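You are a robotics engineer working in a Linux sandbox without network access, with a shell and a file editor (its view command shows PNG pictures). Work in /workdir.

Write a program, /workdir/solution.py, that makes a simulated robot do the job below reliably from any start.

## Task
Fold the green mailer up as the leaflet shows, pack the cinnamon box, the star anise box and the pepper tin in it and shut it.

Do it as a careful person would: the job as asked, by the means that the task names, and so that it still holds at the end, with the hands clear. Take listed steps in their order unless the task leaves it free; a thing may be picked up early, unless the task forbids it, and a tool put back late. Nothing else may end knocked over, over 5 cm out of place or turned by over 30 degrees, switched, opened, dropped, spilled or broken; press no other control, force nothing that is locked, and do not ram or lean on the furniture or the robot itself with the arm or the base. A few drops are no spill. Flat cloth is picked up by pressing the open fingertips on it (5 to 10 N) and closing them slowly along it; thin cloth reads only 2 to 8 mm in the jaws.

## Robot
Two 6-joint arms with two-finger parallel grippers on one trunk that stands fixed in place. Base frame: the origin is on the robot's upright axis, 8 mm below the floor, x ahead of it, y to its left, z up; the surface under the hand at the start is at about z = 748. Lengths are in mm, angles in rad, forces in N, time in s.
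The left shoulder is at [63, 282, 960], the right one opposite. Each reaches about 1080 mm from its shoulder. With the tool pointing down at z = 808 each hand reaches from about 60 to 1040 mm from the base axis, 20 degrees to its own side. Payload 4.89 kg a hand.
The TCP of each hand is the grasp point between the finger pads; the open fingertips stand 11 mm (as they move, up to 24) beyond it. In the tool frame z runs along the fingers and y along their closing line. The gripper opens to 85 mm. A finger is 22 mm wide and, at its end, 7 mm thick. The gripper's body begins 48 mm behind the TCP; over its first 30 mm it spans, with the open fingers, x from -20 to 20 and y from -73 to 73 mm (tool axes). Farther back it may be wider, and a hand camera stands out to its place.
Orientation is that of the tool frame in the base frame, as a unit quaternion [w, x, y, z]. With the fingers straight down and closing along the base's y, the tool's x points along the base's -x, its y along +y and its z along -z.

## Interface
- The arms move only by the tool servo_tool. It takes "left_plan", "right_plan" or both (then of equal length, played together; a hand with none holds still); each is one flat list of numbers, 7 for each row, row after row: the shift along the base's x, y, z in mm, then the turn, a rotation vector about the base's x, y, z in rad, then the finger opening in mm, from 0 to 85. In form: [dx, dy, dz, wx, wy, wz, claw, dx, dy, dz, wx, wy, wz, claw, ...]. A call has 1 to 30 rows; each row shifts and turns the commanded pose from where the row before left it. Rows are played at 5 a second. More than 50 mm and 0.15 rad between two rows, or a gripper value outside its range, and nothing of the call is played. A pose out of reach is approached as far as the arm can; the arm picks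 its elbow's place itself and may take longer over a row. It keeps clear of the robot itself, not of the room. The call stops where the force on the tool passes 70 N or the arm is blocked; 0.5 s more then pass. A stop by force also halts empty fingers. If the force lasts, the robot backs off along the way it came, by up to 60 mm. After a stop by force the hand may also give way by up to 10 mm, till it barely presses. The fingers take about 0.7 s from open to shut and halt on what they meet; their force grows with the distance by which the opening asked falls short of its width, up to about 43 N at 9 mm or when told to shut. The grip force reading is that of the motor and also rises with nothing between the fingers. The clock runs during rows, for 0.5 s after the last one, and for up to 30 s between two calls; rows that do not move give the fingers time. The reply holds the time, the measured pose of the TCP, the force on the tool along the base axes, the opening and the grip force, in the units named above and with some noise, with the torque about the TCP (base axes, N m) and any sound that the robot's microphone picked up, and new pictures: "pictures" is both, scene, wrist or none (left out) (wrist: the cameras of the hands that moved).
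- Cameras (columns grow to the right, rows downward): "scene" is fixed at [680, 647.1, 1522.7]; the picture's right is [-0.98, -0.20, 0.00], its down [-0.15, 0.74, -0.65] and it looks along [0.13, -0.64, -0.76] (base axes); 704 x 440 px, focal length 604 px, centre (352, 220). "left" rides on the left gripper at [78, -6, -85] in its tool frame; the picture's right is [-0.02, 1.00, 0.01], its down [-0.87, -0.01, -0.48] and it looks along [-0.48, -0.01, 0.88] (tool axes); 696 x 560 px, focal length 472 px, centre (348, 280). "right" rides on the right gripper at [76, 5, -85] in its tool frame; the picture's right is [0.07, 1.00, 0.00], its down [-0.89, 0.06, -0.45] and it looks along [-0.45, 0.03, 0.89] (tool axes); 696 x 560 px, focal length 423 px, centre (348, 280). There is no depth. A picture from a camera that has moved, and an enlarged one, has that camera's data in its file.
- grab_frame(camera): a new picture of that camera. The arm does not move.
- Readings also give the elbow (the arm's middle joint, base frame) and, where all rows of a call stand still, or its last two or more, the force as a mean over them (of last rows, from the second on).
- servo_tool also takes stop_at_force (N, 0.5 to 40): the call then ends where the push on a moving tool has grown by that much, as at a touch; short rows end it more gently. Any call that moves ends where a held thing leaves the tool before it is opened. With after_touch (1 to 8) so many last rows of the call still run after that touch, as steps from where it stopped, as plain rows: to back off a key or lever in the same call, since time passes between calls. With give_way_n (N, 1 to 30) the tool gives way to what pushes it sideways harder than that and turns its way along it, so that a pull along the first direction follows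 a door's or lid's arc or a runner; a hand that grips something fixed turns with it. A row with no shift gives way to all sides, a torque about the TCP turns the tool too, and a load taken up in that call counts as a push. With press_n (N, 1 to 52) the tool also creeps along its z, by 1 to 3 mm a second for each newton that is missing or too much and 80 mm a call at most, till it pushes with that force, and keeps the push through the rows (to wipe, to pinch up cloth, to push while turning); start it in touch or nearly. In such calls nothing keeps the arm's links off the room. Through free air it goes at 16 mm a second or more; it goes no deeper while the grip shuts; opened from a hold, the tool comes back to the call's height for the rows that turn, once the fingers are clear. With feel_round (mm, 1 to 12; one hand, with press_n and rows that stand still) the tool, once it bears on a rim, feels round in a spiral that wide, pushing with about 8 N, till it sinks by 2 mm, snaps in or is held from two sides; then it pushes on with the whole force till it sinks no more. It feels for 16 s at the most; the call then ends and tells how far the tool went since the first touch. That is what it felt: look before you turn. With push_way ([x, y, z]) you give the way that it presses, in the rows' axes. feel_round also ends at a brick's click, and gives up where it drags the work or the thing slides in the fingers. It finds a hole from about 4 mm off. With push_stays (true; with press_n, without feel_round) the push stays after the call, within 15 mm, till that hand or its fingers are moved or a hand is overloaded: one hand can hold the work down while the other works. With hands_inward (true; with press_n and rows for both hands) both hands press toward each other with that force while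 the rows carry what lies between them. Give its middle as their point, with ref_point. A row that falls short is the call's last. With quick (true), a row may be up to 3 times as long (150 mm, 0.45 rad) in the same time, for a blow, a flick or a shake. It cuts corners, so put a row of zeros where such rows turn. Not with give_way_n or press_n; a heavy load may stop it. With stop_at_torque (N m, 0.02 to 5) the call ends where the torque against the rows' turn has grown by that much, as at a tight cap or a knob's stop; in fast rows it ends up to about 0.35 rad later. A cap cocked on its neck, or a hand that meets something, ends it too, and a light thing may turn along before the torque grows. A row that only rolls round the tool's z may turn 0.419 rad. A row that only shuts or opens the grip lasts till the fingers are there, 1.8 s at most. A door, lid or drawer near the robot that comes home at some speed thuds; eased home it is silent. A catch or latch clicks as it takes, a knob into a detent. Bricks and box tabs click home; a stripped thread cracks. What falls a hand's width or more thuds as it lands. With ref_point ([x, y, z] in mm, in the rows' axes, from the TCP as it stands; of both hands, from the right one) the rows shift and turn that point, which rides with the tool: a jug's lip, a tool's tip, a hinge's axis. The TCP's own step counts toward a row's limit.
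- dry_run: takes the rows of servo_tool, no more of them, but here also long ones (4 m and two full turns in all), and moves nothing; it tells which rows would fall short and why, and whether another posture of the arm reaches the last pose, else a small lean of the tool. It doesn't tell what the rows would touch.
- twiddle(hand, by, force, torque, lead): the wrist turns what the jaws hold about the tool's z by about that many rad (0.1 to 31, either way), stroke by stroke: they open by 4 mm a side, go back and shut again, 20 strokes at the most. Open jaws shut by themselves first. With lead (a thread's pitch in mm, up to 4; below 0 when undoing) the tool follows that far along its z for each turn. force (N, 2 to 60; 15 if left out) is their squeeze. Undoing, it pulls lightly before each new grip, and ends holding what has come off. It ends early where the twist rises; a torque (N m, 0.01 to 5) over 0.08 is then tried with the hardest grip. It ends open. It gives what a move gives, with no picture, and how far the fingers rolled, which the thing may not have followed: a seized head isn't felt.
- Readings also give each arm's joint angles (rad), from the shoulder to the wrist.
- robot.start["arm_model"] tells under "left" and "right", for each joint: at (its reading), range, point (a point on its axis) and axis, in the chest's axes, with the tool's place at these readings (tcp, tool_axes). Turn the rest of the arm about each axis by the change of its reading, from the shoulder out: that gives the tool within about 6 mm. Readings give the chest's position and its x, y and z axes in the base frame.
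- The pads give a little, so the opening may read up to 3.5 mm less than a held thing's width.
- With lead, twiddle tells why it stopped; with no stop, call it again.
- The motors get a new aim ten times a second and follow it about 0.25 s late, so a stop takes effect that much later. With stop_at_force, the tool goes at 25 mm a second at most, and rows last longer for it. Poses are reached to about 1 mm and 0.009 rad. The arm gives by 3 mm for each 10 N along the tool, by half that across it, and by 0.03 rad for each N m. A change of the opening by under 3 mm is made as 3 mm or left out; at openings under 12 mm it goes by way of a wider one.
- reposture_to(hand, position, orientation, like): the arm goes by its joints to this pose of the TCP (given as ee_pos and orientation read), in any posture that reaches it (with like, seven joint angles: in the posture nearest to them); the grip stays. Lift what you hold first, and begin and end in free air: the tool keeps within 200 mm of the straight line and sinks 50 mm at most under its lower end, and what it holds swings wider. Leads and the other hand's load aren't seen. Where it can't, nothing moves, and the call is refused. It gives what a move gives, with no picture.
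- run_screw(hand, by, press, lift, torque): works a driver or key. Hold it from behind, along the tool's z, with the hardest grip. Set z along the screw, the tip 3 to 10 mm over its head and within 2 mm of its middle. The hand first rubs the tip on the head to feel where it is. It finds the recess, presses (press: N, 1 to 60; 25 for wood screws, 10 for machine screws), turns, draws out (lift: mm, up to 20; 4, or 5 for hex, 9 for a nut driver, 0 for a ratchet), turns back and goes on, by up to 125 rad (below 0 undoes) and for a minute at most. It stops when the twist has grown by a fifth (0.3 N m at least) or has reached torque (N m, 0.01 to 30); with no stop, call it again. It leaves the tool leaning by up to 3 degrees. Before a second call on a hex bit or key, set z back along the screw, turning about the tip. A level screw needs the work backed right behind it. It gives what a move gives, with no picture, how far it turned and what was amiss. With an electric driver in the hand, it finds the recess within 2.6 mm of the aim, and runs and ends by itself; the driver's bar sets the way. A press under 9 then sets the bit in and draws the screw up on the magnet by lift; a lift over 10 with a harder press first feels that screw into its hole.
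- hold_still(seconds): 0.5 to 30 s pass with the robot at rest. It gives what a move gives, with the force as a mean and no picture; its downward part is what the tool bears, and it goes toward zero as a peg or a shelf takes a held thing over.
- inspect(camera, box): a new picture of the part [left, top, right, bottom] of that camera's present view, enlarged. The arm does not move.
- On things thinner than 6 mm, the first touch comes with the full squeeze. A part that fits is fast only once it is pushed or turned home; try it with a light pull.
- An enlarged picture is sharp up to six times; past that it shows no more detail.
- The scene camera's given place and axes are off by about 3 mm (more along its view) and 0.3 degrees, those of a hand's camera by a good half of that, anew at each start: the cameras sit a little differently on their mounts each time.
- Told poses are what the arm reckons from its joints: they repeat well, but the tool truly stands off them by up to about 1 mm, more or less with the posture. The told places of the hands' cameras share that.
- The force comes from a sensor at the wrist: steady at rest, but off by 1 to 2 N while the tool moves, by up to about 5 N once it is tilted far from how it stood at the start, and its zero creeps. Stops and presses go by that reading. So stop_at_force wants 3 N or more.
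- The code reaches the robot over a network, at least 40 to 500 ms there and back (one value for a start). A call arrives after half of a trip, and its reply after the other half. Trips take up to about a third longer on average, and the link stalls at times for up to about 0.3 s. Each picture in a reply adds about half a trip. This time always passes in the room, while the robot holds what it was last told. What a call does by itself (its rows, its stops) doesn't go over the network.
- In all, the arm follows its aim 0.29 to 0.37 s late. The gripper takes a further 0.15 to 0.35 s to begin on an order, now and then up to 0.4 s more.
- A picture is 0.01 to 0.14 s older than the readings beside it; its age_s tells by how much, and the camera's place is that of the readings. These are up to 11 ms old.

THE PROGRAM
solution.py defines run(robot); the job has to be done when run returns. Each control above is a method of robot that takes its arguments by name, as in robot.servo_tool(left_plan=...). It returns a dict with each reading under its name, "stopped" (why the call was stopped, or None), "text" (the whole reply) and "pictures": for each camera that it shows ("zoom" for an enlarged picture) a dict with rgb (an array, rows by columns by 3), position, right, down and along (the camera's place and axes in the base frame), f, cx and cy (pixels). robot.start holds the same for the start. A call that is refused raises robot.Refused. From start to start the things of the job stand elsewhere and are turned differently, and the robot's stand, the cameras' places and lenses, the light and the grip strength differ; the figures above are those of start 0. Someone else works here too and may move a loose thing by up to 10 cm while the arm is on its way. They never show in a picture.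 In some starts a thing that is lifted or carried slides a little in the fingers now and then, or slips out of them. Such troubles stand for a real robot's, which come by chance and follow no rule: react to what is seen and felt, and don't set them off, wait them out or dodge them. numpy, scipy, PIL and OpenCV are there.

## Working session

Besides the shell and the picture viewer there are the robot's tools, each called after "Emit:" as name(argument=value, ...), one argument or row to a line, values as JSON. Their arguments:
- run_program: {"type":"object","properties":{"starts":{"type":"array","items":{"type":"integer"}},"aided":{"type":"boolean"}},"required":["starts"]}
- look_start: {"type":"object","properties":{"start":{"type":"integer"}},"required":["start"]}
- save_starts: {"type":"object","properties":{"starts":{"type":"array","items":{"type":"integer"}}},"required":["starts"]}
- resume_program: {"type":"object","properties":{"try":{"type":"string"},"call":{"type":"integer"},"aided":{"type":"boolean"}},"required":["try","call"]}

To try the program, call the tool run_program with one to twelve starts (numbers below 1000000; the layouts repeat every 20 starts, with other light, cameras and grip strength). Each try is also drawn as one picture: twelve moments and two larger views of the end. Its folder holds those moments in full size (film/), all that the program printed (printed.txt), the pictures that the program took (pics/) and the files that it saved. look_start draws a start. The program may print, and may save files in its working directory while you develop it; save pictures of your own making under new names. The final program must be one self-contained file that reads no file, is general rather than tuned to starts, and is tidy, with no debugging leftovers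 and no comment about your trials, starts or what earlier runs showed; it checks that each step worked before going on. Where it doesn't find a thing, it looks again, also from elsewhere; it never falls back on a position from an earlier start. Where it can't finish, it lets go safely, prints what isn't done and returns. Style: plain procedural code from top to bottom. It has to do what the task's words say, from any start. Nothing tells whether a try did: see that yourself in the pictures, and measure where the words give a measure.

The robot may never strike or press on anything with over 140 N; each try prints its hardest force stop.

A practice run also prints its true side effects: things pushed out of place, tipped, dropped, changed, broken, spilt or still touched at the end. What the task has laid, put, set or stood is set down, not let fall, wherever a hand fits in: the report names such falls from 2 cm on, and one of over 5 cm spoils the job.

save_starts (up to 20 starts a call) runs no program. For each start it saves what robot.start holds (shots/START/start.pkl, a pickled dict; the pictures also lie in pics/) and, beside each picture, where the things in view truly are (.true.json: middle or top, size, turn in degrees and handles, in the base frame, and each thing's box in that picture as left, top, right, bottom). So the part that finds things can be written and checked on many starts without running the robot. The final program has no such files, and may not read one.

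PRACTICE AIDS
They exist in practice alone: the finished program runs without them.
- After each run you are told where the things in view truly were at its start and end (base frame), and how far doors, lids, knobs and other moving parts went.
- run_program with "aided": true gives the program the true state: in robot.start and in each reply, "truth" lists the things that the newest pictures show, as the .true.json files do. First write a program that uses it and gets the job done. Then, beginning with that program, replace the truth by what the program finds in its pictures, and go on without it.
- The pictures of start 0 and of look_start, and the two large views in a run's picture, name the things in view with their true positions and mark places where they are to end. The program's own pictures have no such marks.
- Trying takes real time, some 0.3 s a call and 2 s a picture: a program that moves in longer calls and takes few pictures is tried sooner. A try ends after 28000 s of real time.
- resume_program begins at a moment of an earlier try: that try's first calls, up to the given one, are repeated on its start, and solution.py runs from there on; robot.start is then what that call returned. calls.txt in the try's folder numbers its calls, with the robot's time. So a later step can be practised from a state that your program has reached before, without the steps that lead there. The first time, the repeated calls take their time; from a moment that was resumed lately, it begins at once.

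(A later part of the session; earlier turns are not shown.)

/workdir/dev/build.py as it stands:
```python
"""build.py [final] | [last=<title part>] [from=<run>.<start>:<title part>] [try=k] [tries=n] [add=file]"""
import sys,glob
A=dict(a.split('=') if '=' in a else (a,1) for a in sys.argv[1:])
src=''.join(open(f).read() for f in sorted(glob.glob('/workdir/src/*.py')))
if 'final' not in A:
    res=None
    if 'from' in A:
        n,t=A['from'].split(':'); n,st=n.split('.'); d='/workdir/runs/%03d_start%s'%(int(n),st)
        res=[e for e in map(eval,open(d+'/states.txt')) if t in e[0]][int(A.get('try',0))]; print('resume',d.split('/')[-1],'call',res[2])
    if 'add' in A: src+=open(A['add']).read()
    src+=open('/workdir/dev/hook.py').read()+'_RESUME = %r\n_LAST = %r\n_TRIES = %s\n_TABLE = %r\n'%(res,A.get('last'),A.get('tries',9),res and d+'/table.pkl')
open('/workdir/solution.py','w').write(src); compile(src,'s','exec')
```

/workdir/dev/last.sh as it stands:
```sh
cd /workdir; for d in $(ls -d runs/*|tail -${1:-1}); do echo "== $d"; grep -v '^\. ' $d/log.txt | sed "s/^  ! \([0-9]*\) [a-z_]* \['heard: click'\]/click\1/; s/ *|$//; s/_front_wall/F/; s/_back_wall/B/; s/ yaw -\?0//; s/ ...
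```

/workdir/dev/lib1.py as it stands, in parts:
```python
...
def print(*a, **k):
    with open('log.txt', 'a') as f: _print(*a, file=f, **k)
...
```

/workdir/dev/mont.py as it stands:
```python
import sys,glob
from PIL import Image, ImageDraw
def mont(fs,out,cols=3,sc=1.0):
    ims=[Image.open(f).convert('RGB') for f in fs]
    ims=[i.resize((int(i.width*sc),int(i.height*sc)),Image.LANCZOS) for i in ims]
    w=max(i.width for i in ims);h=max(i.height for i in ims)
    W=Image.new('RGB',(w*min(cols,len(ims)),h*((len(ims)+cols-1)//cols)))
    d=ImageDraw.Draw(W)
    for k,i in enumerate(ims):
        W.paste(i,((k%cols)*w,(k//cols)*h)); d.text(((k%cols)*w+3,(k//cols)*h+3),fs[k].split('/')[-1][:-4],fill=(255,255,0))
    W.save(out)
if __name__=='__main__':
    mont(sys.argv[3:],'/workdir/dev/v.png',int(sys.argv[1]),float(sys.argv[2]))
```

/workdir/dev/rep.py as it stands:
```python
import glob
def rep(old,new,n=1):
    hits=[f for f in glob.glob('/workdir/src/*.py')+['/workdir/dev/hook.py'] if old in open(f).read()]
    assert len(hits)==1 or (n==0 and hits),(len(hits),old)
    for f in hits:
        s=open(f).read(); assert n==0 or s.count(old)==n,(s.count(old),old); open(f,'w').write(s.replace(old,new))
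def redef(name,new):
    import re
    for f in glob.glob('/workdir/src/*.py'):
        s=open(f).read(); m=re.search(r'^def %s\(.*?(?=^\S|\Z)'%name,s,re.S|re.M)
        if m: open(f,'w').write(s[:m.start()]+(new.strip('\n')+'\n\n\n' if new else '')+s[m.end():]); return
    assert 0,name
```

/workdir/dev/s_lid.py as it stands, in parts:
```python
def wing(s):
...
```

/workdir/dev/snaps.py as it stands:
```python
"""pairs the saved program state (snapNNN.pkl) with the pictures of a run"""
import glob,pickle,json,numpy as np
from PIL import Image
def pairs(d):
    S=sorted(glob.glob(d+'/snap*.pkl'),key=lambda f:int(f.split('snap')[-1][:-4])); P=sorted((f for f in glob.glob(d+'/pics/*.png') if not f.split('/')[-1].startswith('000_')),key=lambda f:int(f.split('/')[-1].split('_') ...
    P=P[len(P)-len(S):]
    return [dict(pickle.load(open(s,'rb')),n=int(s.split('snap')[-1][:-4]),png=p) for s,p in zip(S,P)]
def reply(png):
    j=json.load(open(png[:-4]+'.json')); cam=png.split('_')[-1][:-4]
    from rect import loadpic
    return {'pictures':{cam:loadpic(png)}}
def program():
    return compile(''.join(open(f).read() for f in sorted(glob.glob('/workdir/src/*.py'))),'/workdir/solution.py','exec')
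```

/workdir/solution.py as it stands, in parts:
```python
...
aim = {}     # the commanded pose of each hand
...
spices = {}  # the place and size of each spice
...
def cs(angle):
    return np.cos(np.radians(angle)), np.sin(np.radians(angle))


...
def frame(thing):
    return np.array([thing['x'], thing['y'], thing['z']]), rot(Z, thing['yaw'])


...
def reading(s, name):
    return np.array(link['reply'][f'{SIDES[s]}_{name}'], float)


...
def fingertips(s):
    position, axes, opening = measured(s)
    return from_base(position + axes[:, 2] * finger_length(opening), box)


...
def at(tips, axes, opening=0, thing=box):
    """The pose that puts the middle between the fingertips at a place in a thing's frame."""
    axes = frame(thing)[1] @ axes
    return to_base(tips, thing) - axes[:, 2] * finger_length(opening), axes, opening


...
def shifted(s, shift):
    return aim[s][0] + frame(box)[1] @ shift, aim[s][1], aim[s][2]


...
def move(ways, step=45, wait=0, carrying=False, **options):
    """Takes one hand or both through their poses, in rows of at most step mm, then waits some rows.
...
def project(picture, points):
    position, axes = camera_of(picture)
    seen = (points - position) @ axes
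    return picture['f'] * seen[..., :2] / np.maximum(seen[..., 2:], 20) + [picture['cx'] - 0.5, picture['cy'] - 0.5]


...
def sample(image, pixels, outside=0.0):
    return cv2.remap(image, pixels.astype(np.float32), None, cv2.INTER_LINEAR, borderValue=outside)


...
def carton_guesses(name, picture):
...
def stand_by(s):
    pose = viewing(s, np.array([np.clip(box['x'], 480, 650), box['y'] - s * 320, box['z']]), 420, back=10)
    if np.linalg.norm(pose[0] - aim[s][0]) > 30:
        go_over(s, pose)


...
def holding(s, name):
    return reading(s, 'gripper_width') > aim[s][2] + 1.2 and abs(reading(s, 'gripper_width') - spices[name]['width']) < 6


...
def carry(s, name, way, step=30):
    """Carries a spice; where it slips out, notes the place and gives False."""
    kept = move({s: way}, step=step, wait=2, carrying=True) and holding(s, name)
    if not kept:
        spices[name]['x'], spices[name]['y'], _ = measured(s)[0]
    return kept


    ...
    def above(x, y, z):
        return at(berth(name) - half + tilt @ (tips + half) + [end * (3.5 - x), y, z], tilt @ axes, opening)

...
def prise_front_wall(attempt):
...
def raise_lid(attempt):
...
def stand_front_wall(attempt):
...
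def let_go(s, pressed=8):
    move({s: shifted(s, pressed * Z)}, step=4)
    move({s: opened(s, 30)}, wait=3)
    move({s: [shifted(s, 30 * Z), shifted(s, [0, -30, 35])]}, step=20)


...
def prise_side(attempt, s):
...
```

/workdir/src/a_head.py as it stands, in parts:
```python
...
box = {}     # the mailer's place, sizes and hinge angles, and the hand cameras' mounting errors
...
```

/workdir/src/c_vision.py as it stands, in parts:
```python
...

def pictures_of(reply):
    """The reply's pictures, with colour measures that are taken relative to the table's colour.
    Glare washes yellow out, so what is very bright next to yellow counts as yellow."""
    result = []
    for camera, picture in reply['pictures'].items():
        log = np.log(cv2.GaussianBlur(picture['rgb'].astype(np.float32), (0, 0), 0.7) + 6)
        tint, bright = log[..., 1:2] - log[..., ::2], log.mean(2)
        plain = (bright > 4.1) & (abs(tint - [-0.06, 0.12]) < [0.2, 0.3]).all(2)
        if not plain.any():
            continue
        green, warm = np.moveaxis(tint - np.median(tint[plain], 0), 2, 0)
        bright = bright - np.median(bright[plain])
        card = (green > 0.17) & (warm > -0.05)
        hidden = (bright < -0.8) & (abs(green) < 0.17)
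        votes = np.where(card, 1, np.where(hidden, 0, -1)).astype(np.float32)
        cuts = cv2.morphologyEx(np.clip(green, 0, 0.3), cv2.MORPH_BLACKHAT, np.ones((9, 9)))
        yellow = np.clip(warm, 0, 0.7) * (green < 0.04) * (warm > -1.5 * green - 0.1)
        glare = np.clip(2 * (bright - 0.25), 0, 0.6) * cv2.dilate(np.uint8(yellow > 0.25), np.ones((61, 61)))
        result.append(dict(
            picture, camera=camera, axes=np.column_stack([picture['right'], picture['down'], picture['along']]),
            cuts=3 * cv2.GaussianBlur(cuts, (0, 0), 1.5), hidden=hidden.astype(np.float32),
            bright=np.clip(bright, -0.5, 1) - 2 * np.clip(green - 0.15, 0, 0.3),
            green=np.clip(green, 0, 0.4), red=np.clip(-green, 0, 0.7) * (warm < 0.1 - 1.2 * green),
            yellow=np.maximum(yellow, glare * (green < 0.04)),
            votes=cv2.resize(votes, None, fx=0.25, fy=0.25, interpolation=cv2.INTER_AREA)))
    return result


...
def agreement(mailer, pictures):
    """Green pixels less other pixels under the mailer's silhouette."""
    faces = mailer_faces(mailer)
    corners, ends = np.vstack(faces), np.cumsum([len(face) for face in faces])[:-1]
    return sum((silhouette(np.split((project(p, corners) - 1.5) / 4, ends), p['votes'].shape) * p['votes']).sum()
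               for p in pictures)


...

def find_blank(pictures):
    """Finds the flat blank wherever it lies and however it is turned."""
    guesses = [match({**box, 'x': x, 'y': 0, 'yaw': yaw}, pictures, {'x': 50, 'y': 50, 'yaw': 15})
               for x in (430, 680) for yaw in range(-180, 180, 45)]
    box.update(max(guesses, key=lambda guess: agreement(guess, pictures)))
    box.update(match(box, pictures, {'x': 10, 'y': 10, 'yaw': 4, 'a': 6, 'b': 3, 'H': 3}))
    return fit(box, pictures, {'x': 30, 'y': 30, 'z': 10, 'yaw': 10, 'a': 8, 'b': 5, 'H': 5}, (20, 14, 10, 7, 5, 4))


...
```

Emit:
resume_program(
  try="055_start118",
  call=370,
  aided=true,
)

```text
start 118: the program ran to its end; ended at 1180 s after 84 calls; force stops 0; side effects: none; picture: runs/056_start118/film.png
truly, at the start (base frame, mm): green mailer middle [381.0, -8.0, 735.0], turned -80.0 degrees; green mailer inside top [385.0, -7.0, 736.0], turned -80.0 degrees; star anise box middle [500.0, 264.0, 743.0], turned -19.0 degrees; pepper tin middle [419.0, -268.0, 742.0], turned -146.0 degrees; mailer leaflet middle [832.0, -79.0, 866.0], turned -88.0 degrees; green mailer right lid wing middle [548.0, -72.0, 735.0], turned to 0.0 degrees (shut 90.0, open 0.0); green mailer left lid wing middle [516.0, 109.0, 735.0], turned to 0.0 degrees (shut 90.0, open 0.0); green mailer right back ear middle [474.0, -97.0, 735.0], turned to 0.0 degrees (shut 90.0, open 0.0); green mailer left back ear middle [438.0, 107.0, 735.0], turned to 0.0 degrees (shut 90.0, open 0.0); green mailer right inner wall middle [411.0, -175.0, 735.0], turned to -0.0 degrees (shut 90.0, open 0.0); green mailer left inner wall middle [351.0, 159.0, 735.0], turned to -0.0 degrees (shut 90.0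, open 0.0); green mailer right wall top middle [406.0, -147.0, 735.0], turned to -0.0 degrees (shut 90.0, open 0.0); green mailer tuck flap middle [603.0, 31.0, 735.0], turned to -0.0 degrees (shut 90.0, open 0.0); green mailer left wall top middle [356.0, 130.0, 735.0], turned to -0.0 degrees (shut 90.0, open 0.0); green mailer right outer wall middle [400.0, -117.0, 735.0], turned to -0.0 degrees (shut 90.0, open 0.0)
truly, at the end (base frame, mm): green mailer left wall top middle [456.0, 84.0, 787.0], turned to 93.3 degrees (shut 90.0, open 0.0); green mailer right wall top middle [457.0, -79.0, 787.0], turned to 93.3 degrees (shut 90.0, open 0.0); green mailer left lid wing middle [458.0, 74.0, 767.0], turned to 94.3 degrees (shut 90.0, open 0.0); green mailer left outer wall middle [456.0, 87.0, 761.0], turned to 89.5 degrees (shut 90.0, open 0.0); green mailer right lid wing middle [458.0, -70.0, 767.0], turned to 93.3 degrees (shut 90.0, open 0.0); green mailer right outer wall middle [457.0, -82.0, 761.0], turned to 89.5 degrees (shut 90.0, open 0.0); green mailer left inner wall middle [456.0, 80.0, 762.0], turned to 85.9 degrees (shut 90.0, open 0.0); green mailer right inner wall middle [456.0, -75.0, 762.0], turned to 85.9 degrees (shut 90.0, open 0.0); green mailer lid middle [457.0, 3.0, 786.0], turned to 91.0 degrees (shut 90.0, open 0.0); green mailer tuck flap middle [408.0, 2.0, 761.0], turned to 88.5 degrees (shut 90.0, open 0.0); green mailer front wall middle [405.0, 2.0, 761.0], turned to 89.5 degrees (shut 90.0, open 0.0); green mailer back wall middle [507.0, 3.0, 761.0], turned to 90.9 degrees (shut 90.0, open 0.0)
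truly, parts that move: green mailer right lid wing turns from 90 (shut) to 0 (open) degrees: 0 at the start, 0 to 172 on the way, 93.3 at the end; green mailer left lid wing turns from 90 (shut) to 0 (open) degrees: 0 at the start, 0 to 172 on the way, 94.3 at the end; green mailer right back ear turns from 90 (shut) to 0 (open) degrees: 0 at the start, -42.6 to 172 on the way, 89.4 at the end; green mailer left back ear turns from 90 (shut) to 0 (open) degrees: 0 at the start, -42.6 to 172 on the way, 89.4 at the end; green mailer right inner wall turns from 90 (shut) to 0 (open) degrees: -0 at the start, -0 to 109.5 on the way, 85.9 at the end; green mailer left inner wall turns from 90 (shut) to 0 (open) degrees: -0 at the start, -0 to 108.3 on the way, 85.9 at the end; green mailer right wall top turns from 90 (shut) to 0 (open) degrees: -0 at the start, -0 to 98.7 on the way, 93.3 at the end; green mailer tuck flap turns from 90 (shut) to 0 (open) degrees: -0 at the start, -0 to 122.6 on the way, 88.5 at the end
```

```bash
cd /workdir && sh dev/last.sh 1; grep "shut_lid:\|fold_flap:" runs/056_start118/log.txt | cut -c1-130
```

```text
== runs/056_start118
pack cinn @370 bw=91 fw=90 lbe=89 lfe=89 liw=85 low=90 lwt=94 rfe=89 riw=84 row=90 rwt=95 | lies -2 4 11 aim -2 4;fold_wing 1 @390 rbe=89 rlw=93;fold_flap @404 l=-5 tf=54;fold_wing -1 @421 l=-0 llw=94;shut_lid @435 l=91 tf=89;end t=1178;
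. 408 fold_flap:11 t=1064 R[33 52 172] w50.4 F[-1 -2 3] L[-28 -51 37] w3.1 F[-3 -0 20]  box 1 -1 -0
. 409 fold_flap:13 t=1066 R[33 51 172] w2.8 F[-0 -2 4] L[-28 -51 37] w3.1 F[-4 -0 20]  box 1 -1 -0
. 410 fold_flap:14 t=1070 R[33 96 147] w3.1 F[-3 -8 30] L[-29 -51 36] w2.8 F[-4 2 18] bw=84 l=-29 rlw=96 tf=92 box -0 0 -0
. 411 fold_flap:15 t=1079 R[33 96 146] w3.1 F[-3 -8 29] L[-29 -51 36] w2.8 F[-3 2 17]  box 1 0 -0
. 412 fold_flap:16 t=1082 R[33 28 164] w3.1 F[-3 -1 8] L[-28 -51 36] w2.8 F[-3 1 18] bw=91 l=2 rlw=93 tf=57 box 1 0 -0
. 413 fold_flap:17 t=1084 R[34 27 163] w39.9 F[-1 -3 5] L[-28 -51 36] w2.8 F[-3 1 17] l=-5 tf=54 box 1 0 -0
. 414 fold_flap:18 t=1086 R[75 -10 184] w39.9 F[-2 -2 4] L[-28 -51 36] w2.8 F[-4 2 17]  box 1 0 -0
. 436 shut_lid:18 t=1138 R[1 67 178] w58.4 F[-0 -0 1] L[-174 90 53] w0.0 F[-1 1 -4]  box 0 -0 -0
. 437 shut_lid:20 t=1142 R[0 -8 115] w58.8 F[0 -0 3] l=43 tf=77 box -1 -0 -0
. 438 shut_lid:21 t=1146 L[7 62 38] w0.0 F[-1 5 -3] tf=78 box -1 -1 -0
. 439 shut_lid:24 t=1148 R[0 -15 103] w44.1 F[0 -3 5] l=46 tf=98 box -1 -1 -0
. 440 shut_lid:24 t=1150 R[0 -16 92] w36.8 F[-0 -4 4] l=51 tf=120 box -1 -1 -0
. 441 shut_lid:24 t=1152 R[0 -19 84] w35.3 F[-0 -2 4] l=55 tf=123 box -1 -2 -0
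. 442 shut_lid:24 t=1154 R[-0 -23 78] w36.0 F[0 -1 6] l=60 tf=119 box -1 -2 -0
. 443 shut_lid:24 t=1157 R[0 -26 69] w39.2 F[-1 -0 5] l=68 tf=111 box -1 -2 -0
. 444 shut_lid:26 t=1159 R[1 -31 71] w42.0 F[-1 -0 2] l=74 tf=102 box -1 -4 -0
. 445 shut_lid:26 t=1161 R[1 -32 64] w42.0 F[-0 -1 4] l=81 tf=98 box -1 -4 -0
. 446 shut_lid:26 t=1164 R[0 -33 57] w42.0 F[-1 -1 3] l=89 tf=91 box -1 -4 -0
. 447 shut_lid:26 t=1166 R[0 -33 54] w42.3 F[1 -2 9] l=91 tf=89 box -1 -4 -0
. 448 shut_lid:27 t=1170 R[0 -33 54] w42.3 F[1 -2 9]  box -1 -4 -0
. 449 shut_lid:29 t=1172 R[1 -33 112] w42.0 F[0 0 -0] L[6 86 38] w0.0 F[-1 1 -4]  box -1 -4 -0
. 450 shut_lid:30 t=1174 R[80 -33 151] w42.0 F[1 0 1] L[-54 86 138] w0.0 F[-1 1 -4]  box -1 -4 -0
```

```bash
cd /workdir && python3 dev/build.py final && awk 'length>120{print FILENAME":"FNR": "$0}' src/*.py; python3 - <<'EOF'
import ast,re
src=open('/workdir/solution.py').read(); t=ast.parse(src)
for f in ast.walk(t):
    if isinstance(f,ast.FunctionDef):
        st={n.id for n in ast.walk(f) if isinstance(n,ast.Name) and isinstance(n.ctx,ast.Store)}|{a.arg for a in f.args.args}
        ld={n.id for n in ast.walk(f) if isinstance(n,ast.Name) and isinstance(n.ctx,ast.Load)}
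        u=st-ld-{'_'}
        if u: print(f.name,u,end='; ')
        if len(re.findall(r'\b%s\b'%f.name,src))<2: print('UNUSED',f.name)
print(); print([f.name for f in t.body if isinstance(f,ast.FunctionDef) and not ast.get_docstring(f)])
print([i for i,l in enumerate(src.split('\n')) if src.split('\n')[i:i+3]==['','','']], src[-60:].encode(), len(src.split('\n')))
EOF
```

```text
src/e_spices.py:76:     return reading(s, 'gripper_width') > aim[s][2] + 1.2 and abs(reading(s, 'gripper_width') - spices[name]['width']) < 6
src/e_spices.py:136:         roughness.append((sample(np.maximum(edges, picture['hidden']), project(picture, patches), 1.0) * foreign).mean(1))
src/e_spices.py:186:     if carry(s, name, way + [above(15, -20, H + 30), above(15, 0, H + 10)]) and carry(s, name, above(0, 0, 22), step=10):
src/f_fold.py:119:     move({s: [at([x, y - b, height], axes, 30 if middle else 50) for y, height in ((-30, H + 40), (-2, H + 20), (-2, z))]},
src/f_fold.py:250:         return at(tips - way * (1.5 + max((front_finger @ (way @ axes)).max(), 11 * abs(axes[:, 0] @ way))), axes, H - 4)
src/g_run.py:25:         ('stand the front wall up', {'front wall': 83, 'left front ear': -15, 'right front ear': -15}, stand_front_wall),
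clearance {'b'}; berth {'H'}; lay_in {'b'}; pack {'attempt'}; prise_front_wall {'a'}; crease_back_wall {'a'}; raise_lid {'attempt'}; hold_left_side {'b'}; stand_front_wall {'a'}; prise_side {'b'}; raise_side {'attempt', 'b'}; roll_side {'attempt', 'b'}; flap_frame {'a'}; fold_flap {'attempt'}; shut_lid {'attempt'}; prepare {'attempt'}; 
['unit', 'cs', 'rot', 'wrap', 'on_side', 'sizes', 'frame', 'to_base', 'from_base', 'carton_faces', 'tin_faces', 'call', 'reading', 'measured', 'force', 'fingertips', 'shifted', 'opened', 'snapshots', 'rise', 'project', 'on_plane', 'sample', 'silhouette', 'carton_guesses', 'away_from', 'hand_for', 'stand_by', 'place_of', 'inside', 'look_for', 'grip_strain', 'holding', 'prise_front_wall', 'at_front_wall', 'raise_lid', 'hold_left_side', 'stand_front_wall', 'let_go', 'fold_ears', 'prise_side', 'run']
[] b", '.join(step[0] for step in remaining))\n        withdraw()\n" 1311
```

```bash
cd /workdir && cat > /tmp/e.py <<'EOF'
import sys; sys.path.insert(0,'dev')
from rep import rep, redef
redef('holding', '''def holding(s, name):
    opening = reading(s, 'gripper_width')
    return opening > aim[s][2] + 1.2 and abs(opening - spices[name]['width']) < 6
''')
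rep("""        roughness.append((sample(np.maximum(edges, picture['hidden']), project(picture, patches), 1.0) * foreign).mean(1))
""", """        busy = sample(np.maximum(edges, picture['hidden']), project(picture, patches), 1.0)
        roughness.append((busy * foreign).mean(1))
""")
rep("""    if carry(s, name, way + [above(15, -20, H + 30), above(15, 0, H + 10)]) and carry(s, name, above(0, 0, 22), step=10):
""", """    way += [above(15, -20 if end else -8, H + 30), above(15, 0, H + 10)]
    if carry(s, name, way) and carry(s, name, above(0, 0, 22), step=10):
""")
rep("""    move({s: [at([x, y - b, height], axes, 30 if middle else 50) for y, height in ((-30, H + 40), (-2, H + 20), (-2, z))]},
         step=30, wait=1)
""", """    approach = ([x, -b - 30, H + 40], [x, -b - 2, H + 20], [x, -b - 2, z])
    move({s: [at(tips, axes, 30 if middle else 50) for tips in approach]}, step=30, wait=1)
""")
rep("""        return at(tips - way * (1.5 + max((front_finger @ (way @ axes)).max(), 11 * abs(axes[:, 0] @ way))), axes, H - 4)
""", """        reach = max((front_finger @ (way @ axes)).max(), 11 * abs(axes[:, 0] @ way))
        return at(tips - way * (1.5 + reach), axes, H - 4)
""")
rep("""        ('stand the back wall up', {'back wall': 90, 'left back ear': -25, 'right back ear': -25}, stand_back_wall),
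        ('stand the front wall up', {'front wall': 83, 'left front ear': -15, 'right front ear': -15}, stand_front_wall),
""", """        ('stand the back up', {'back wall': 90, 'left back ear': -25, 'right back ear': -25}, stand_back_wall),
        ('stand the front up', {'front wall': 83, 'left front ear': -15, 'right front ear': -15}, stand_front_wall),
""")
def doc(head, text): rep(head+'\n', head+'\n    """'+text+'"""\n')
doc('def cs(angle):', 'Cosine and sine.')
doc('def fingertips(s):', "Where the middle between a hand's fingertips is, in the mailer's frame.")
doc('def carton_guesses(name, picture):', "Places and turns of patches that have about a carton's colour and size.")
doc('def stand_by(s):', "Takes a hand out of the other's way.")
doc('def prise_front_wall(attempt):', 'Lays the blank square and lifts its front wall far enough for a finger to get under it.')
doc('def raise_lid(attempt):', 'Holds the base down and pushes the lid up by a wing.')
doc('def stand_front_wall(attempt):', 'Like the back wall, the front wall is bent far over so that it stays upright.')
doc('def let_go(s, pressed=8):', 'Lets go of the front wall.')
rep('def let_go(s, pressed=8):', 'def let_go(s):'); rep('shifted(s, pressed * Z)', 'shifted(s, 8 * Z)')
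doc('def prise_side(attempt, s):', "Lifts a side's inner wall far enough for the fingers to pinch it.")
EOF
python3 /tmp/e.py; python3 dev/build.py final && awk 'length>120' solution.py; cp solution.py dev/final_v1.py
```

```text
(no output)
```

Emit:
run_program(
  starts=[200,203,205,206],
)

```text
start 200: the program ran to its end; ended at 1219 s after 471 calls; force stops 0; side effects: none; picture: runs/057_start200/film.png
truly, at the start (base frame, mm): green mailer middle [637.0, 8.0, 749.0], turned -93.0 degrees; cinnamon box middle [925.0, 139.0, 757.0], turned 80.0 degrees; green mailer inside top [641.0, 8.0, 751.0], turned -93.0 degrees; star anise box middle [873.0, -231.0, 757.0], turned -9.0 degrees; pepper tin middle [761.0, 200.0, 757.0], turned -54.0 degrees; green mailer right inner wall middle [627.0, -171.0, 749.0], turned to 0.0 degrees (shut 90.0, open 0.0); green mailer right wall top middle [629.0, -142.0, 749.0], turned to -0.0 degrees (shut 90.0, open 0.0); green mailer left inner wall middle [646.0, 187.0, 749.0], turned to 0.0 degrees (shut 90.0, open 0.0); green mailer right back ear middle [708.0, -109.0, 749.0], turned to 0.0 degrees (shut 90.0, open 0.0); green mailer right outer wall middle [630.0, -112.0, 749.0], turned to -0.0 degrees (shut 90.0, open 0.0); green mailer left wall top middle [644.0, 159.0, 749.0], turned to -0.0 degrees (shut 90.0, open 0.0); green mailer right lid wing middle [788.0, -101.0, 749.0], turned to 0.0 degrees (shut 90.0, open 0.0); green mailer left outer wall middle [643.0, 129.0, 749.0], turned to -0.0 degrees (shut 90.0, open 0.0); green mailer right front ear middle [553.0, -101.0, 749.0], turned to -0.0 degrees (shut 90.0, open 0.0); green mailer left front ear middle [565.0, 126.0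, 749.0], turned to -0.0 degrees (shut 90.0, open 0.0); green mailer left back ear middle [720.0, 118.0, 749.0], turned to 0.0 degrees (shut 90.0, open 0.0)
truly, at the end (base frame, mm): green mailer right wall top middle [632.0, -85.0, 802.0], turned to 92.5 degrees (shut 90.0, open 0.0); green mailer left wall top middle [632.0, 97.0, 802.0], turned to 92.2 degrees (shut 90.0, open 0.0); green mailer right outer wall middle [632.0, -88.0, 776.0], turned to 89.5 degrees (shut 90.0, open 0.0); green mailer right lid wing middle [633.0, -75.0, 781.0], turned to 93.9 degrees (shut 90.0, open 0.0); green mailer right inner wall middle [632.0, -81.0, 776.0], turned to 86.7 degrees (shut 90.0, open 0.0); green mailer left lid wing middle [633.0, 88.0, 781.0], turned to 94.1 degrees (shut 90.0, open 0.0); green mailer left outer wall middle [632.0, 101.0, 776.0], turned to 89.5 degrees (shut 90.0, open 0.0); green mailer left inner wall middle [632.0, 94.0, 776.0], turned to 87.0 degrees (shut 90.0, open 0.0); green mailer lid middle [633.0, 6.0, 800.0], turned to 91.5 degrees (shut 90.0, open 0.0); green mailer front wall middle [579.0, 6.0, 775.0], turned to 89.4 degrees (shut 90.0, open 0.0); green mailer tuck flap middle [582.0, 6.0, 774.0], turned to 88.0 degrees (shut 90.0, open 0.0); green mailer back wall middle [684.0, 6.0, 776.0], turned to 91.1 degrees (shut 90.0, open 0.0)
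truly, parts that move: green mailer right inner wall turns from 90 (shut) to 0 (open) degrees: 0 at the start, 0 to 100.2 on the way, 86.7 at the end; green mailer right wall top turns from 90 (shut) to 0 (open) degrees: -0 at the start, -0 to 98.1 on the way, 92.5 at the end; green mailer left inner wall turns from 90 (shut) to 0 (open) degrees: 0 at the start, 0 to 109.4 on the way, 87 at the end; green mailer right back ear turns from 90 (shut) to 0 (open) degrees: 0 at the start, -13.4 to 170.2 on the way, 89.5 at the end; green mailer right outer wall turns from 90 (shut) to 0 (open) degrees: -0 at the start, -0 to 91.1 on the way, 89.5 at the end; green mailer left wall top turns from 90 (shut) to 0 (open) degrees: -0 at the start, -0.4 to 93.6 on the way, 92.2 at the end; green mailer right lid wing turns from 90 (shut) to 0 (open) degrees: 0 at the start, 0 to 172 on the way, 93.9 at the end; green mailer left outer wall turns from 90 (shut) to 0 (open) degrees: -0 at the start, -0.1 to 91 on the way, 89.5 at the end
Trouble in trying to find the mailer and the spices: the mailer was not found

start 203: the program ran to its end; ended at 1096 s after 451 calls; force stops 0; side effects: none; picture: runs/057_start203/film.png
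truly, at the start (base frame, mm): green mailer middle [510.0, -5.0, 746.0], turned -113.0 degrees; cinnamon box middle [361.0, 278.0, 754.0], turned 50.0 degrees; green mailer inside top [513.0, -6.0, 748.0], turned -113.0 degrees; star anise box middle [406.0, 156.0, 754.0], turned 127.0 degrees; pepper tin middle [594.0, -270.0, 754.0], turned -101.0 degrees; green mailer left inner wall middle [582.0, 163.0, 746.0], turned to -0.0 degrees (shut 90.0, open 0.0); green mailer left wall top middle [569.0, 133.0, 746.0], turned to -0.0 degrees (shut 90.0, open 0.0); green mailer left outer wall middle [556.0, 102.0, 746.0], turned to -0.0 degrees (shut 90.0, open 0.0); green mailer left back ear middle [626.0, 59.0, 746.0], turned to 0.0 degrees (shut 90.0, open 0.0); green mailer right lid wing middle [622.0, -159.0, 746.0], turned to 0.0 degrees (shut 90.0, open 0.0); green mailer left front ear middle [476.0, 124.0, 746.0], turned to -0.0 degrees (shut 90.0, open 0.0); green mailer left lid wing middle [699.0, 19.0, 746.0], turned to 0.0 degrees (shut 90.0, open 0.0); green mailer right back ear middle [543.0, -133.0, 746.0], turned to 0.0 degrees (shut 90.0, open 0.0); green mailer tuck flap middle [731.0, -101.0, 746.0], turned to -0.0 degrees (shut 90.0, open 0.0); green mailer lid middle [660.0, -70.0, 746.0], turned to -0.0 degrees (shut 90.0, open 0.0); green mailer right inner wall middle [437.0, -173.0, 746.0], turned to -0.0 degrees (shut 90.0, open 0.0)
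truly, at the end (base frame, mm): green mailer right wall top middle [463.0, -108.0, 808.0], turned to 92.9 degrees (shut 90.0, open 0.0); green mailer left wall top middle [470.0, 57.0, 807.0], turned to 93.8 degrees (shut 90.0, open 0.0); green mailer right lid wing middle [464.0, -98.0, 784.0], turned to 94.4 degrees (shut 90.0, open 0.0); green mailer right outer wall middle [463.0, -111.0, 777.0], turned to 89.6 degrees (shut 90.0, open 0.0); green mailer left lid wing middle [470.0, 47.0, 784.0], turned to 94.0 degrees (shut 90.0, open 0.0); green mailer left outer wall middle [470.0, 60.0, 777.0], turned to 89.6 degrees (shut 90.0, open 0.0); green mailer right inner wall middle [463.0, -104.0, 778.0], turned to 86.4 degrees (shut 90.0, open 0.0); green mailer left inner wall middle [470.0, 53.0, 777.0], turned to 85.6 degrees (shut 90.0, open 0.0); green mailer lid middle [467.0, -25.0, 806.0], turned to 90.8 degrees (shut 90.0, open 0.0); green mailer tuck flap middle [417.0, -23.0, 778.0], turned to 88.8 degrees (shut 90.0, open 0.0); green mailer front wall middle [414.0, -23.0, 777.0], turned to 89.5 degrees (shut 90.0, open 0.0); green mailer back wall middle [518.0, -28.0, 777.0], turned to 90.9 degrees (shut 90.0, open 0.0)
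truly, parts that move: green mailer left inner wall turns from 90 (shut) to 0 (open) degrees: -0 at the start, -0 to 110.2 on the way, 85.6 at the end; green mailer left wall top turns from 90 (shut) to 0 (open) degrees: -0 at the start, -0.4 to 98.2 on the way, 93.8 at the end; green mailer left outer wall turns from 90 (shut) to 0 (open) degrees: -0 at the start, -0.1 to 90.9 on the way, 89.6 at the end; green mailer left back ear turns from 90 (shut) to 0 (open) degrees: 0 at the start, -35.1 to 171.8 on the way, 89.5 at the end; green mailer right lid wing turns from 90 (shut) to 0 (open) degrees: 0 at the start, 0 to 172 on the way, 94.4 at the end; green mailer left front ear turns from 90 (shut) to 0 (open) degrees: -0 at the start, -16.4 to 172 on the way, 89.5 at the end; green mailer left lid wing turns from 90 (shut) to 0 (open) degrees: 0 at the start, 0 to 172 on the way, 94 at the end; green mailer right back ear turns from 90 (shut) to 0 (open) degrees: 0 at the start, -35.1 to 172 on the way, 89.5 at the end

start 205: the program ran to its end; ended at 1099 s after 450 calls; force stops 0; side effects: none; picture: runs/057_start205/film.png
truly, at the start (base frame, mm): green mailer middle [354.0, 35.0, 743.0], turned -90.0 degrees; cinnamon box middle [360.0, 323.0, 751.0], turned -90.0 degrees; green mailer inside top [357.0, 35.0, 745.0], turned -90.0 degrees; star anise box middle [353.0, -318.0, 750.0], turned 71.0 degrees; pepper tin middle [523.0, 255.0, 751.0], turned -138.0 degrees; green mailer right lid wing middle [510.0, -63.0, 743.0], turned to 0.0 degrees (shut 90.0, open 0.0); green mailer right back ear middle [431.0, -74.0, 743.0], turned to 0.0 degrees (shut 90.0, open 0.0); green mailer tuck flap middle [583.0, 36.0,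 743.0], turned to -0.0 degrees (shut 90.0, open 0.0); green mailer left inner wall middle [353.0, 214.0, 743.0], turned to -0.0 degrees (shut 90.0, open 0.0); green mailer lid middle [509.0, 35.0, 743.0], turned to -0.0 degrees (shut 90.0, open 0.0); green mailer left lid wing middle [509.0, 134.0, 743.0], turned to 0.0 degrees (shut 90.0, open 0.0); green mailer left back ear middle [430.0, 145.0, 743.0], turned to 0.0 degrees (shut 90.0, open 0.0); green mailer right inner wall middle [354.0, -144.0, 743.0], turned to -0.0 degrees (shut 90.0, open 0.0); green mailer left wall top middle [353.0, 184.0, 743.0], turned to -0.0 degrees (shut 90.0, open 0.0); green mailer right wall top middle [354.0, -114.0, 743.0], turned to -0.0 degrees (shut 90.0, open 0.0); mailer leaflet middle [774.0, 96.0, 874.0], turned -81.0 degrees
truly, at the end (base frame, mm): green mailer left wall top middle [439.0, 107.0, 798.0], turned to 92.5 degrees (shut 90.0, open 0.0); green mailer right wall top middle [441.0, -68.0, 798.0], turned to 92.3 degrees (shut 90.0, open 0.0); green mailer left lid wing middle [440.0, 97.0, 776.0], turned to 92.8 degrees (shut 90.0, open 0.0); green mailer left outer wall middle [439.0, 110.0, 771.0], turned to 89.5 degrees (shut 90.0, open 0.0); green mailer right lid wing middle [443.0, -59.0, 776.0], turned to 92.6 degrees (shut 90.0, open 0.0); green mailer left inner wall middle [439.0, 103.0, 771.0], turned to 86.8 degrees (shut 90.0, open 0.0); green mailer right outer wall middle [442.0, -71.0, 771.0], turned to 89.5 degrees (shut 90.0, open 0.0); green mailer right inner wall middle [441.0, -64.0, 771.0], turned to 87.0 degrees (shut 90.0, open 0.0); green mailer lid middle [441.0, 19.0, 796.0], turned to 91.5 degrees (shut 90.0, open 0.0); green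 mailer front wall middle [389.0, 18.0, 770.0], turned to 89.4 degrees (shut 90.0, open 0.0); green mailer tuck flap middle [392.0, 19.0, 770.0], turned to 88.0 degrees (shut 90.0, open 0.0); green mailer back wall middle [491.0, 20.0, 771.0], turned to 91.1 degrees (shut 90.0, open 0.0); mailer leaflet middle [774.0, 96.0, 874.0], turned -81.0 degrees
truly, parts that move: green mailer right lid wing turns from 90 (shut) to 0 (open) degrees: 0 at the start, 0 to 172 on the way, 92.6 at the end; green mailer right back ear turns from 90 (shut) to 0 (open) degrees: 0 at the start, -40.4 to 172 on the way, 89.4 at the end; green mailer tuck flap turns from 90 (shut) to 0 (open) degrees: -0 at the start, -0 to 120.3 on the way, 88 at the end; green mailer left inner wall turns from 90 (shut) to 0 (open) degrees: -0 at the start, -0 to 99.4 on the way, 86.8 at the end; green mailer lid turns from 90 (shut) to 0 (open) degrees: -0 at the start, -25.7 to 91.5 on the way, 91.5 at the end; green mailer left lid wing turns from 90 (shut) to 0 (open) degrees: 0 at the start, 0 to 172 on the way, 92.8 at the end; green mailer left back ear turns from 90 (shut) to 0 (open) degrees: 0 at the start, -40.4 to 172 on the way, 89.4 at the end; green mailer right inner wall turns from 90 (shut) to 0 (open) degrees: -0 at the start, -0 to 109.8 on the way, 87 at the end

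start 206: the program ran to its end; ended at 1038 s after 444 calls; force stops 0; side effects: none; picture: runs/057_start206/film.png
truly, at the start (base frame, mm): green mailer middle [735.0, 25.0, 743.0], turned -75.0 degrees; cinnamon box middle [863.0, 254.0, 751.0], turned -160.0 degrees; green mailer inside top [739.0, 26.0, 745.0], turned -75.0 degrees; star anise box middle [631.0, 321.0, 750.0], turned 130.0 degrees; pepper tin middle [763.0, -349.0, 751.0], turned 84.0 degrees; green mailer left inner wall middle [688.0, 197.0, 743.0], turned to -0.0 degrees (shut 90.0, open 0.0); green mailer left wall top middle [697.0, 165.0, 743.0], turned to -0.0 degrees (shut 90.0, open 0.0); green mailer right front ear middle [678.0, -96.0, 743.0], turned to -0.0 degrees (shut 90.0, open 0.0); green mailer left outer wall middle [706.0, 132.0, 743.0], turned to -0.0 degrees (shut 90.0, open 0.0); green mailer right inner wall middle [781.0, -148.0, 743.0], turned to -0.0 degrees (shut 90.0, open 0.0); green mailer left back ear middle [792.0, 145.0, 743.0], turned to 0.0 degrees (shut 90.0, open 0.0); green mailer right wall top middle [772.0, -116.0, 743.0], turned to -0.0 degrees (shut 90.0, open 0.0); green mailer left front ear middle [625.0, 100.0, 743.0], turned to -0.0 degrees (shut 90.0, open 0.0); green mailer right outer wall middle [764.0, -83.0, 743.0], turned to -0.0 degrees (shut 90.0, open 0.0); green mailer front wall middle [650.0, 2.0, 743.0], turned to 0.0 degrees (shut 90.0, open 0.0); green mailer left lid wing middle [880.0, 159.0, 743.0], turned to 0.0 degrees (shut 90.0, open 0.0)
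truly, at the end (base frame, mm): green mailer right wall top middle [701.0, -50.0, 805.0], turned to 91.0 degrees (shut 90.0, open 0.0); green mailer left wall top middle [701.0, 104.0, 805.0], turned to 90.2 degrees (shut 90.0, open 0.0); green mailer right lid wing middle [701.0, -41.0, 780.0], turned to 92.4 degrees (shut 90.0, open 0.0); green mailer right outer wall middle [701.0, -53.0, 774.0], turned to 89.6 degrees (shut 90.0, open 0.0); green mailer left lid wing middle [701.0, 95.0, 780.0], turned to 92.4 degrees (shut 90.0, open 0.0); green mailer left outer wall middle [701.0, 107.0, 774.0], turned to 89.6 degrees (shut 90.0, open 0.0); green mailer right inner wall middle [701.0, -46.0, 775.0], turned to 88.4 degrees (shut 90.0, open 0.0); green mailer left inner wall middle [701.0, 100.0, 775.0], turned to 89.1 degrees (shut 90.0, open 0.0); green mailer lid middle [701.0, 27.0, 803.0], turned to 90.8 degrees (shut 90.0, open 0.0); green mailer front wall middle [643.0, 27.0, 774.0], turned to 89.4 degrees (shut 90.0, open 0.0); green mailer tuck flap middle [646.0, 27.0, 774.0], turned to 88.8 degrees (shut 90.0, open 0.0); green mailer back wall middle [757.0, 27.0, 774.0], turned to 91.0 degrees (shut 90.0, open 0.0)
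truly, parts that move: green mailer left inner wall turns from 90 (shut) to 0 (open) degrees: -0 at the start, -0 to 109 on the way, 89.1 at the end; green mailer left wall top turns from 90 (shut) to 0 (open) degrees: -0 at the start, -0.4 to 98 on the way, 90.2 at the end; green mailer right front ear turns from 90 (shut) to 0 (open) degrees: -0 at the start, -14.3 to 172 on the way, 89.5 at the end; green mailer left outer wall turns from 90 (shut) to 0 (open) degrees: -0 at the start, -0.1 to 89.9 on the way, 89.6 at the end; green mailer right inner wall turns from 90 (shut) to 0 (open) degrees: -0 at the start, -0 to 109.8 on the way, 88.4 at the end; green mailer left back ear turns from 90 (shut) to 0 (open) degrees: 0 at the start, -39.9 to 172 on the way, 89.5 at the end; green mailer right wall top turns from 90 (shut) to 0 (open) degrees: -0 at the start, -0 to 98 on the way, 91 at the end; green mailer left front ear turns from 90 (shut) to 0 (open) degrees: -0 at the start, -14.3 to 172 on the way, 89.5 at the end
```

```bash
cd /workdir && head -40 runs/057_start200/calls.txt | cut -c1-40 | awk '{printf "%s | ", $0}'; echo; ls runs/057_start200/pics/*.png | head -40 | xargs -n1 basename | tr '\n' ' '; cd runs/057_start200/pics; python3 /workdir/dev/mont.py 4 0.48 $(ls $PWD/*.png | grep -v scene | head -8)
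```

```text
1 3.2 s servo_tool | 2 3.8 s grab_frame | 3 4.6 s grab_frame | 4 7.8 s servo_tool | 5 8.4 s grab_frame | 6 9.2 s grab_frame | 7 12.4 s servo_tool | 8 13.0 s grab_frame | 9 13.9 s grab_frame | 10 17.1 s servo_tool | 11 17.6 s grab_frame | 12 18.4 s grab_frame | 13 20.7 s servo_tool | 14 23.6 s servo_tool | 15 24.1 s grab_frame | 16 24.9 s grab_frame | 17 28.7 s servo_tool | 18 29.2 s grab_frame | 19 30.1 s grab_frame | 20 34.5 s servo_tool | 21 35.0 s grab_frame | 22 35.9 s grab_frame | 23 39.6 s servo_tool | 24 40.2 s grab_frame | 25 41.0 s grab_frame | 26 47.1 s servo_tool | 27 51.1 s servo_tool | 28 55.0 s servo_tool | 29 57.7 s servo_tool | 30 59.3 s servo_tool | 31 62.1 s servo_tool | 32 62.6 s grab_frame | 33 63.5 s grab_frame | 34 67.4 s servo_tool | 35 70.8 s servo_tool | 36 71.4 s grab_frame | 37 74.2 s servo_tool | 38 74.8 s grab_frame | 39 77.9 s servo_tool | 40 78.4 s grab_frame | 
000_left.png 000_right.png 000_scene.png 002_right.png 003_left.png 006_right.png 007_left.png 009_right.png 011_left.png 013_right.png 014_left.png 019_right.png 020_left.png 023_right.png 024_left.png 027_right.png 028_left.png 031_right.png 032_left.png 042_right.png 043_left.png 047_right.png 050_right.png 052_right.png 055_right.png 057_right.png 060_right.png 064_left.png 066_left.png 069_left.png 073_right.png 075_right.png 086_right.png 090_left.png 092_left.png 102_left.png 105_left.png 107_left.png 117_left.png 121_right.png 
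```

View /workdir/dev/v.png

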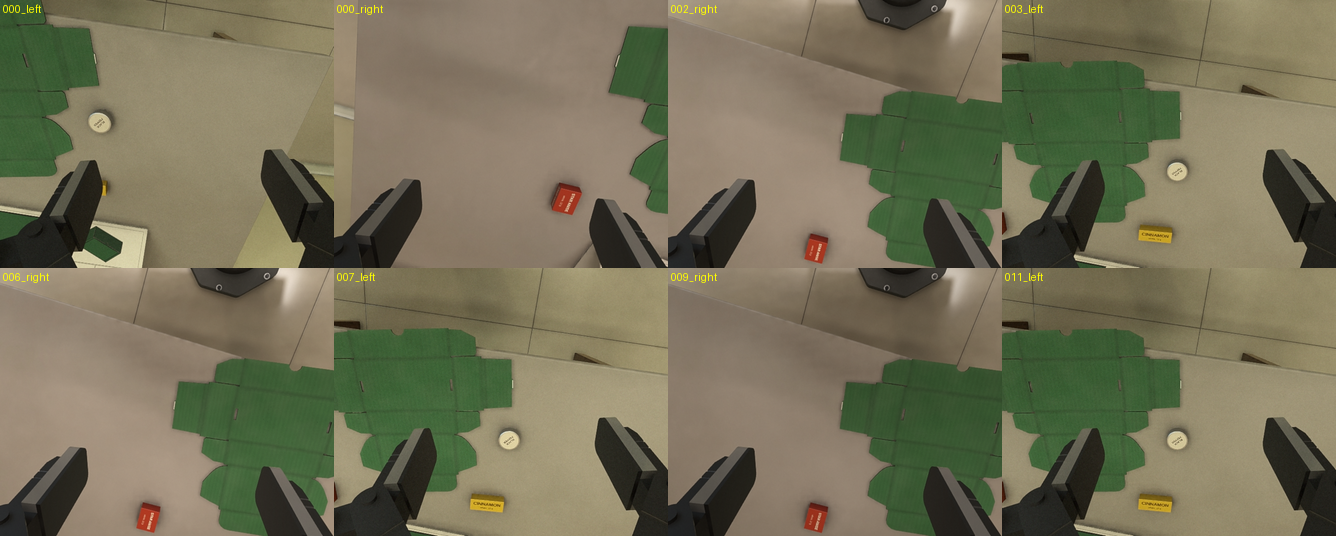

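```bash
cd /workdir && cat > /tmp/t.py <<'EOF'
import sys; sys.path.insert(0,'/workdir/dev')
from snaps import *
import cv2
G={}; exec(program(),G); box=G['box']; d='/workdir/runs/057_start200/pics/'; ims=[]
for pair in (('002_right','003_left'),('006_right','007_left'),('019_right','020_left'),('023_right','024_left')):
    box.update(dict.fromkeys(G['HINGES'], 0.0), x=600, y=0, z=742, yaw=-90, a=88, b=53, H=57, thickness=3, colour='green', faces=G['mailer_faces'])
    P=[G['pictures_of'](reply(d+n+'.png'))[0] for n in pair]
    sh=G['find_blank'](P); print(pair,round(sh,2),{k:round(box[k],1) for k in 'x y z yaw a b H'.split()})
    if not ims:
      for q in P:
        im=q['rgb'].copy(); cv2.polylines(im,[np.int32(G['project'](q,f)*16) for f in G['mailer_faces'](box)],True,(255,0,255),1,cv2.LINE_AA,4); ims.append(im)
    errors = {(side, k): spread for side in ('left','right') for k, spread in enumerate([2, 2, 3, 0.2, 0.2, 0.2])}; box.update(dict.fromkeys(errors,0.))
    sh=G['fit'](box,P,{'x': 30, 'y': 30, 'z': 10, 'yaw': 10, 'a': 8, 'b': 5, 'H': 5, **errors}); print('   ',round(sh,2),np.round([box[k] for k in errors],1)); box.update(dict.fromkeys(errors,0.))
Image.fromarray(np.hstack(ims)).save('dev/v.png')
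EOF
python3 /tmp/t.py | sed 's/np.float64//g'
```

```text
('002_right', '003_left') 0.55 {'x': (635.7), 'y': (9.1), 'z': (741.7), 'yaw': (-92.2), 'a': (96.7), 'b': (52.5), 'H': (51.9)}
    0.86 [ 0.1  1.7  0.3 -0.2 -0.  -0.1  0.2 -1.7  0.3  0.1 -0.  -0. ]
('006_right', '007_left') 0.56 {'x': (635.8), 'y': (9.2), 'z': (741.9), 'yaw': (-92.2), 'a': (96.5), 'b': (52.5), 'H': (51.9)}
    0.86 [ 0.1  1.6  0.4 -0.2 -0.  -0.1  0.2 -1.7  0.2  0.1 -0.  -0. ]
('019_right', '020_left') 0.75 {'x': (638.2), 'y': (10.9), 'z': (743.0), 'yaw': (-92.5), 'a': (95.1), 'b': (53.4), 'H': (52.7)}
    0.91 [ 0.8  1.1 -0.2 -0.2  0.  -0.1  0.9 -1.1  0.6  0.  -0.1 -0. ]
('023_right', '024_left') 0.68 {'x': (637.2), 'y': (9.4), 'z': (741.4), 'yaw': (-92.1), 'a': (95.9), 'b': (52.7), 'H': (52.3)}
    0.95 [ 0.2  1.6  0.1 -0.1 -0.  -0.1  0.1 -1.6  0.5  0.1  0.   0. ]
```

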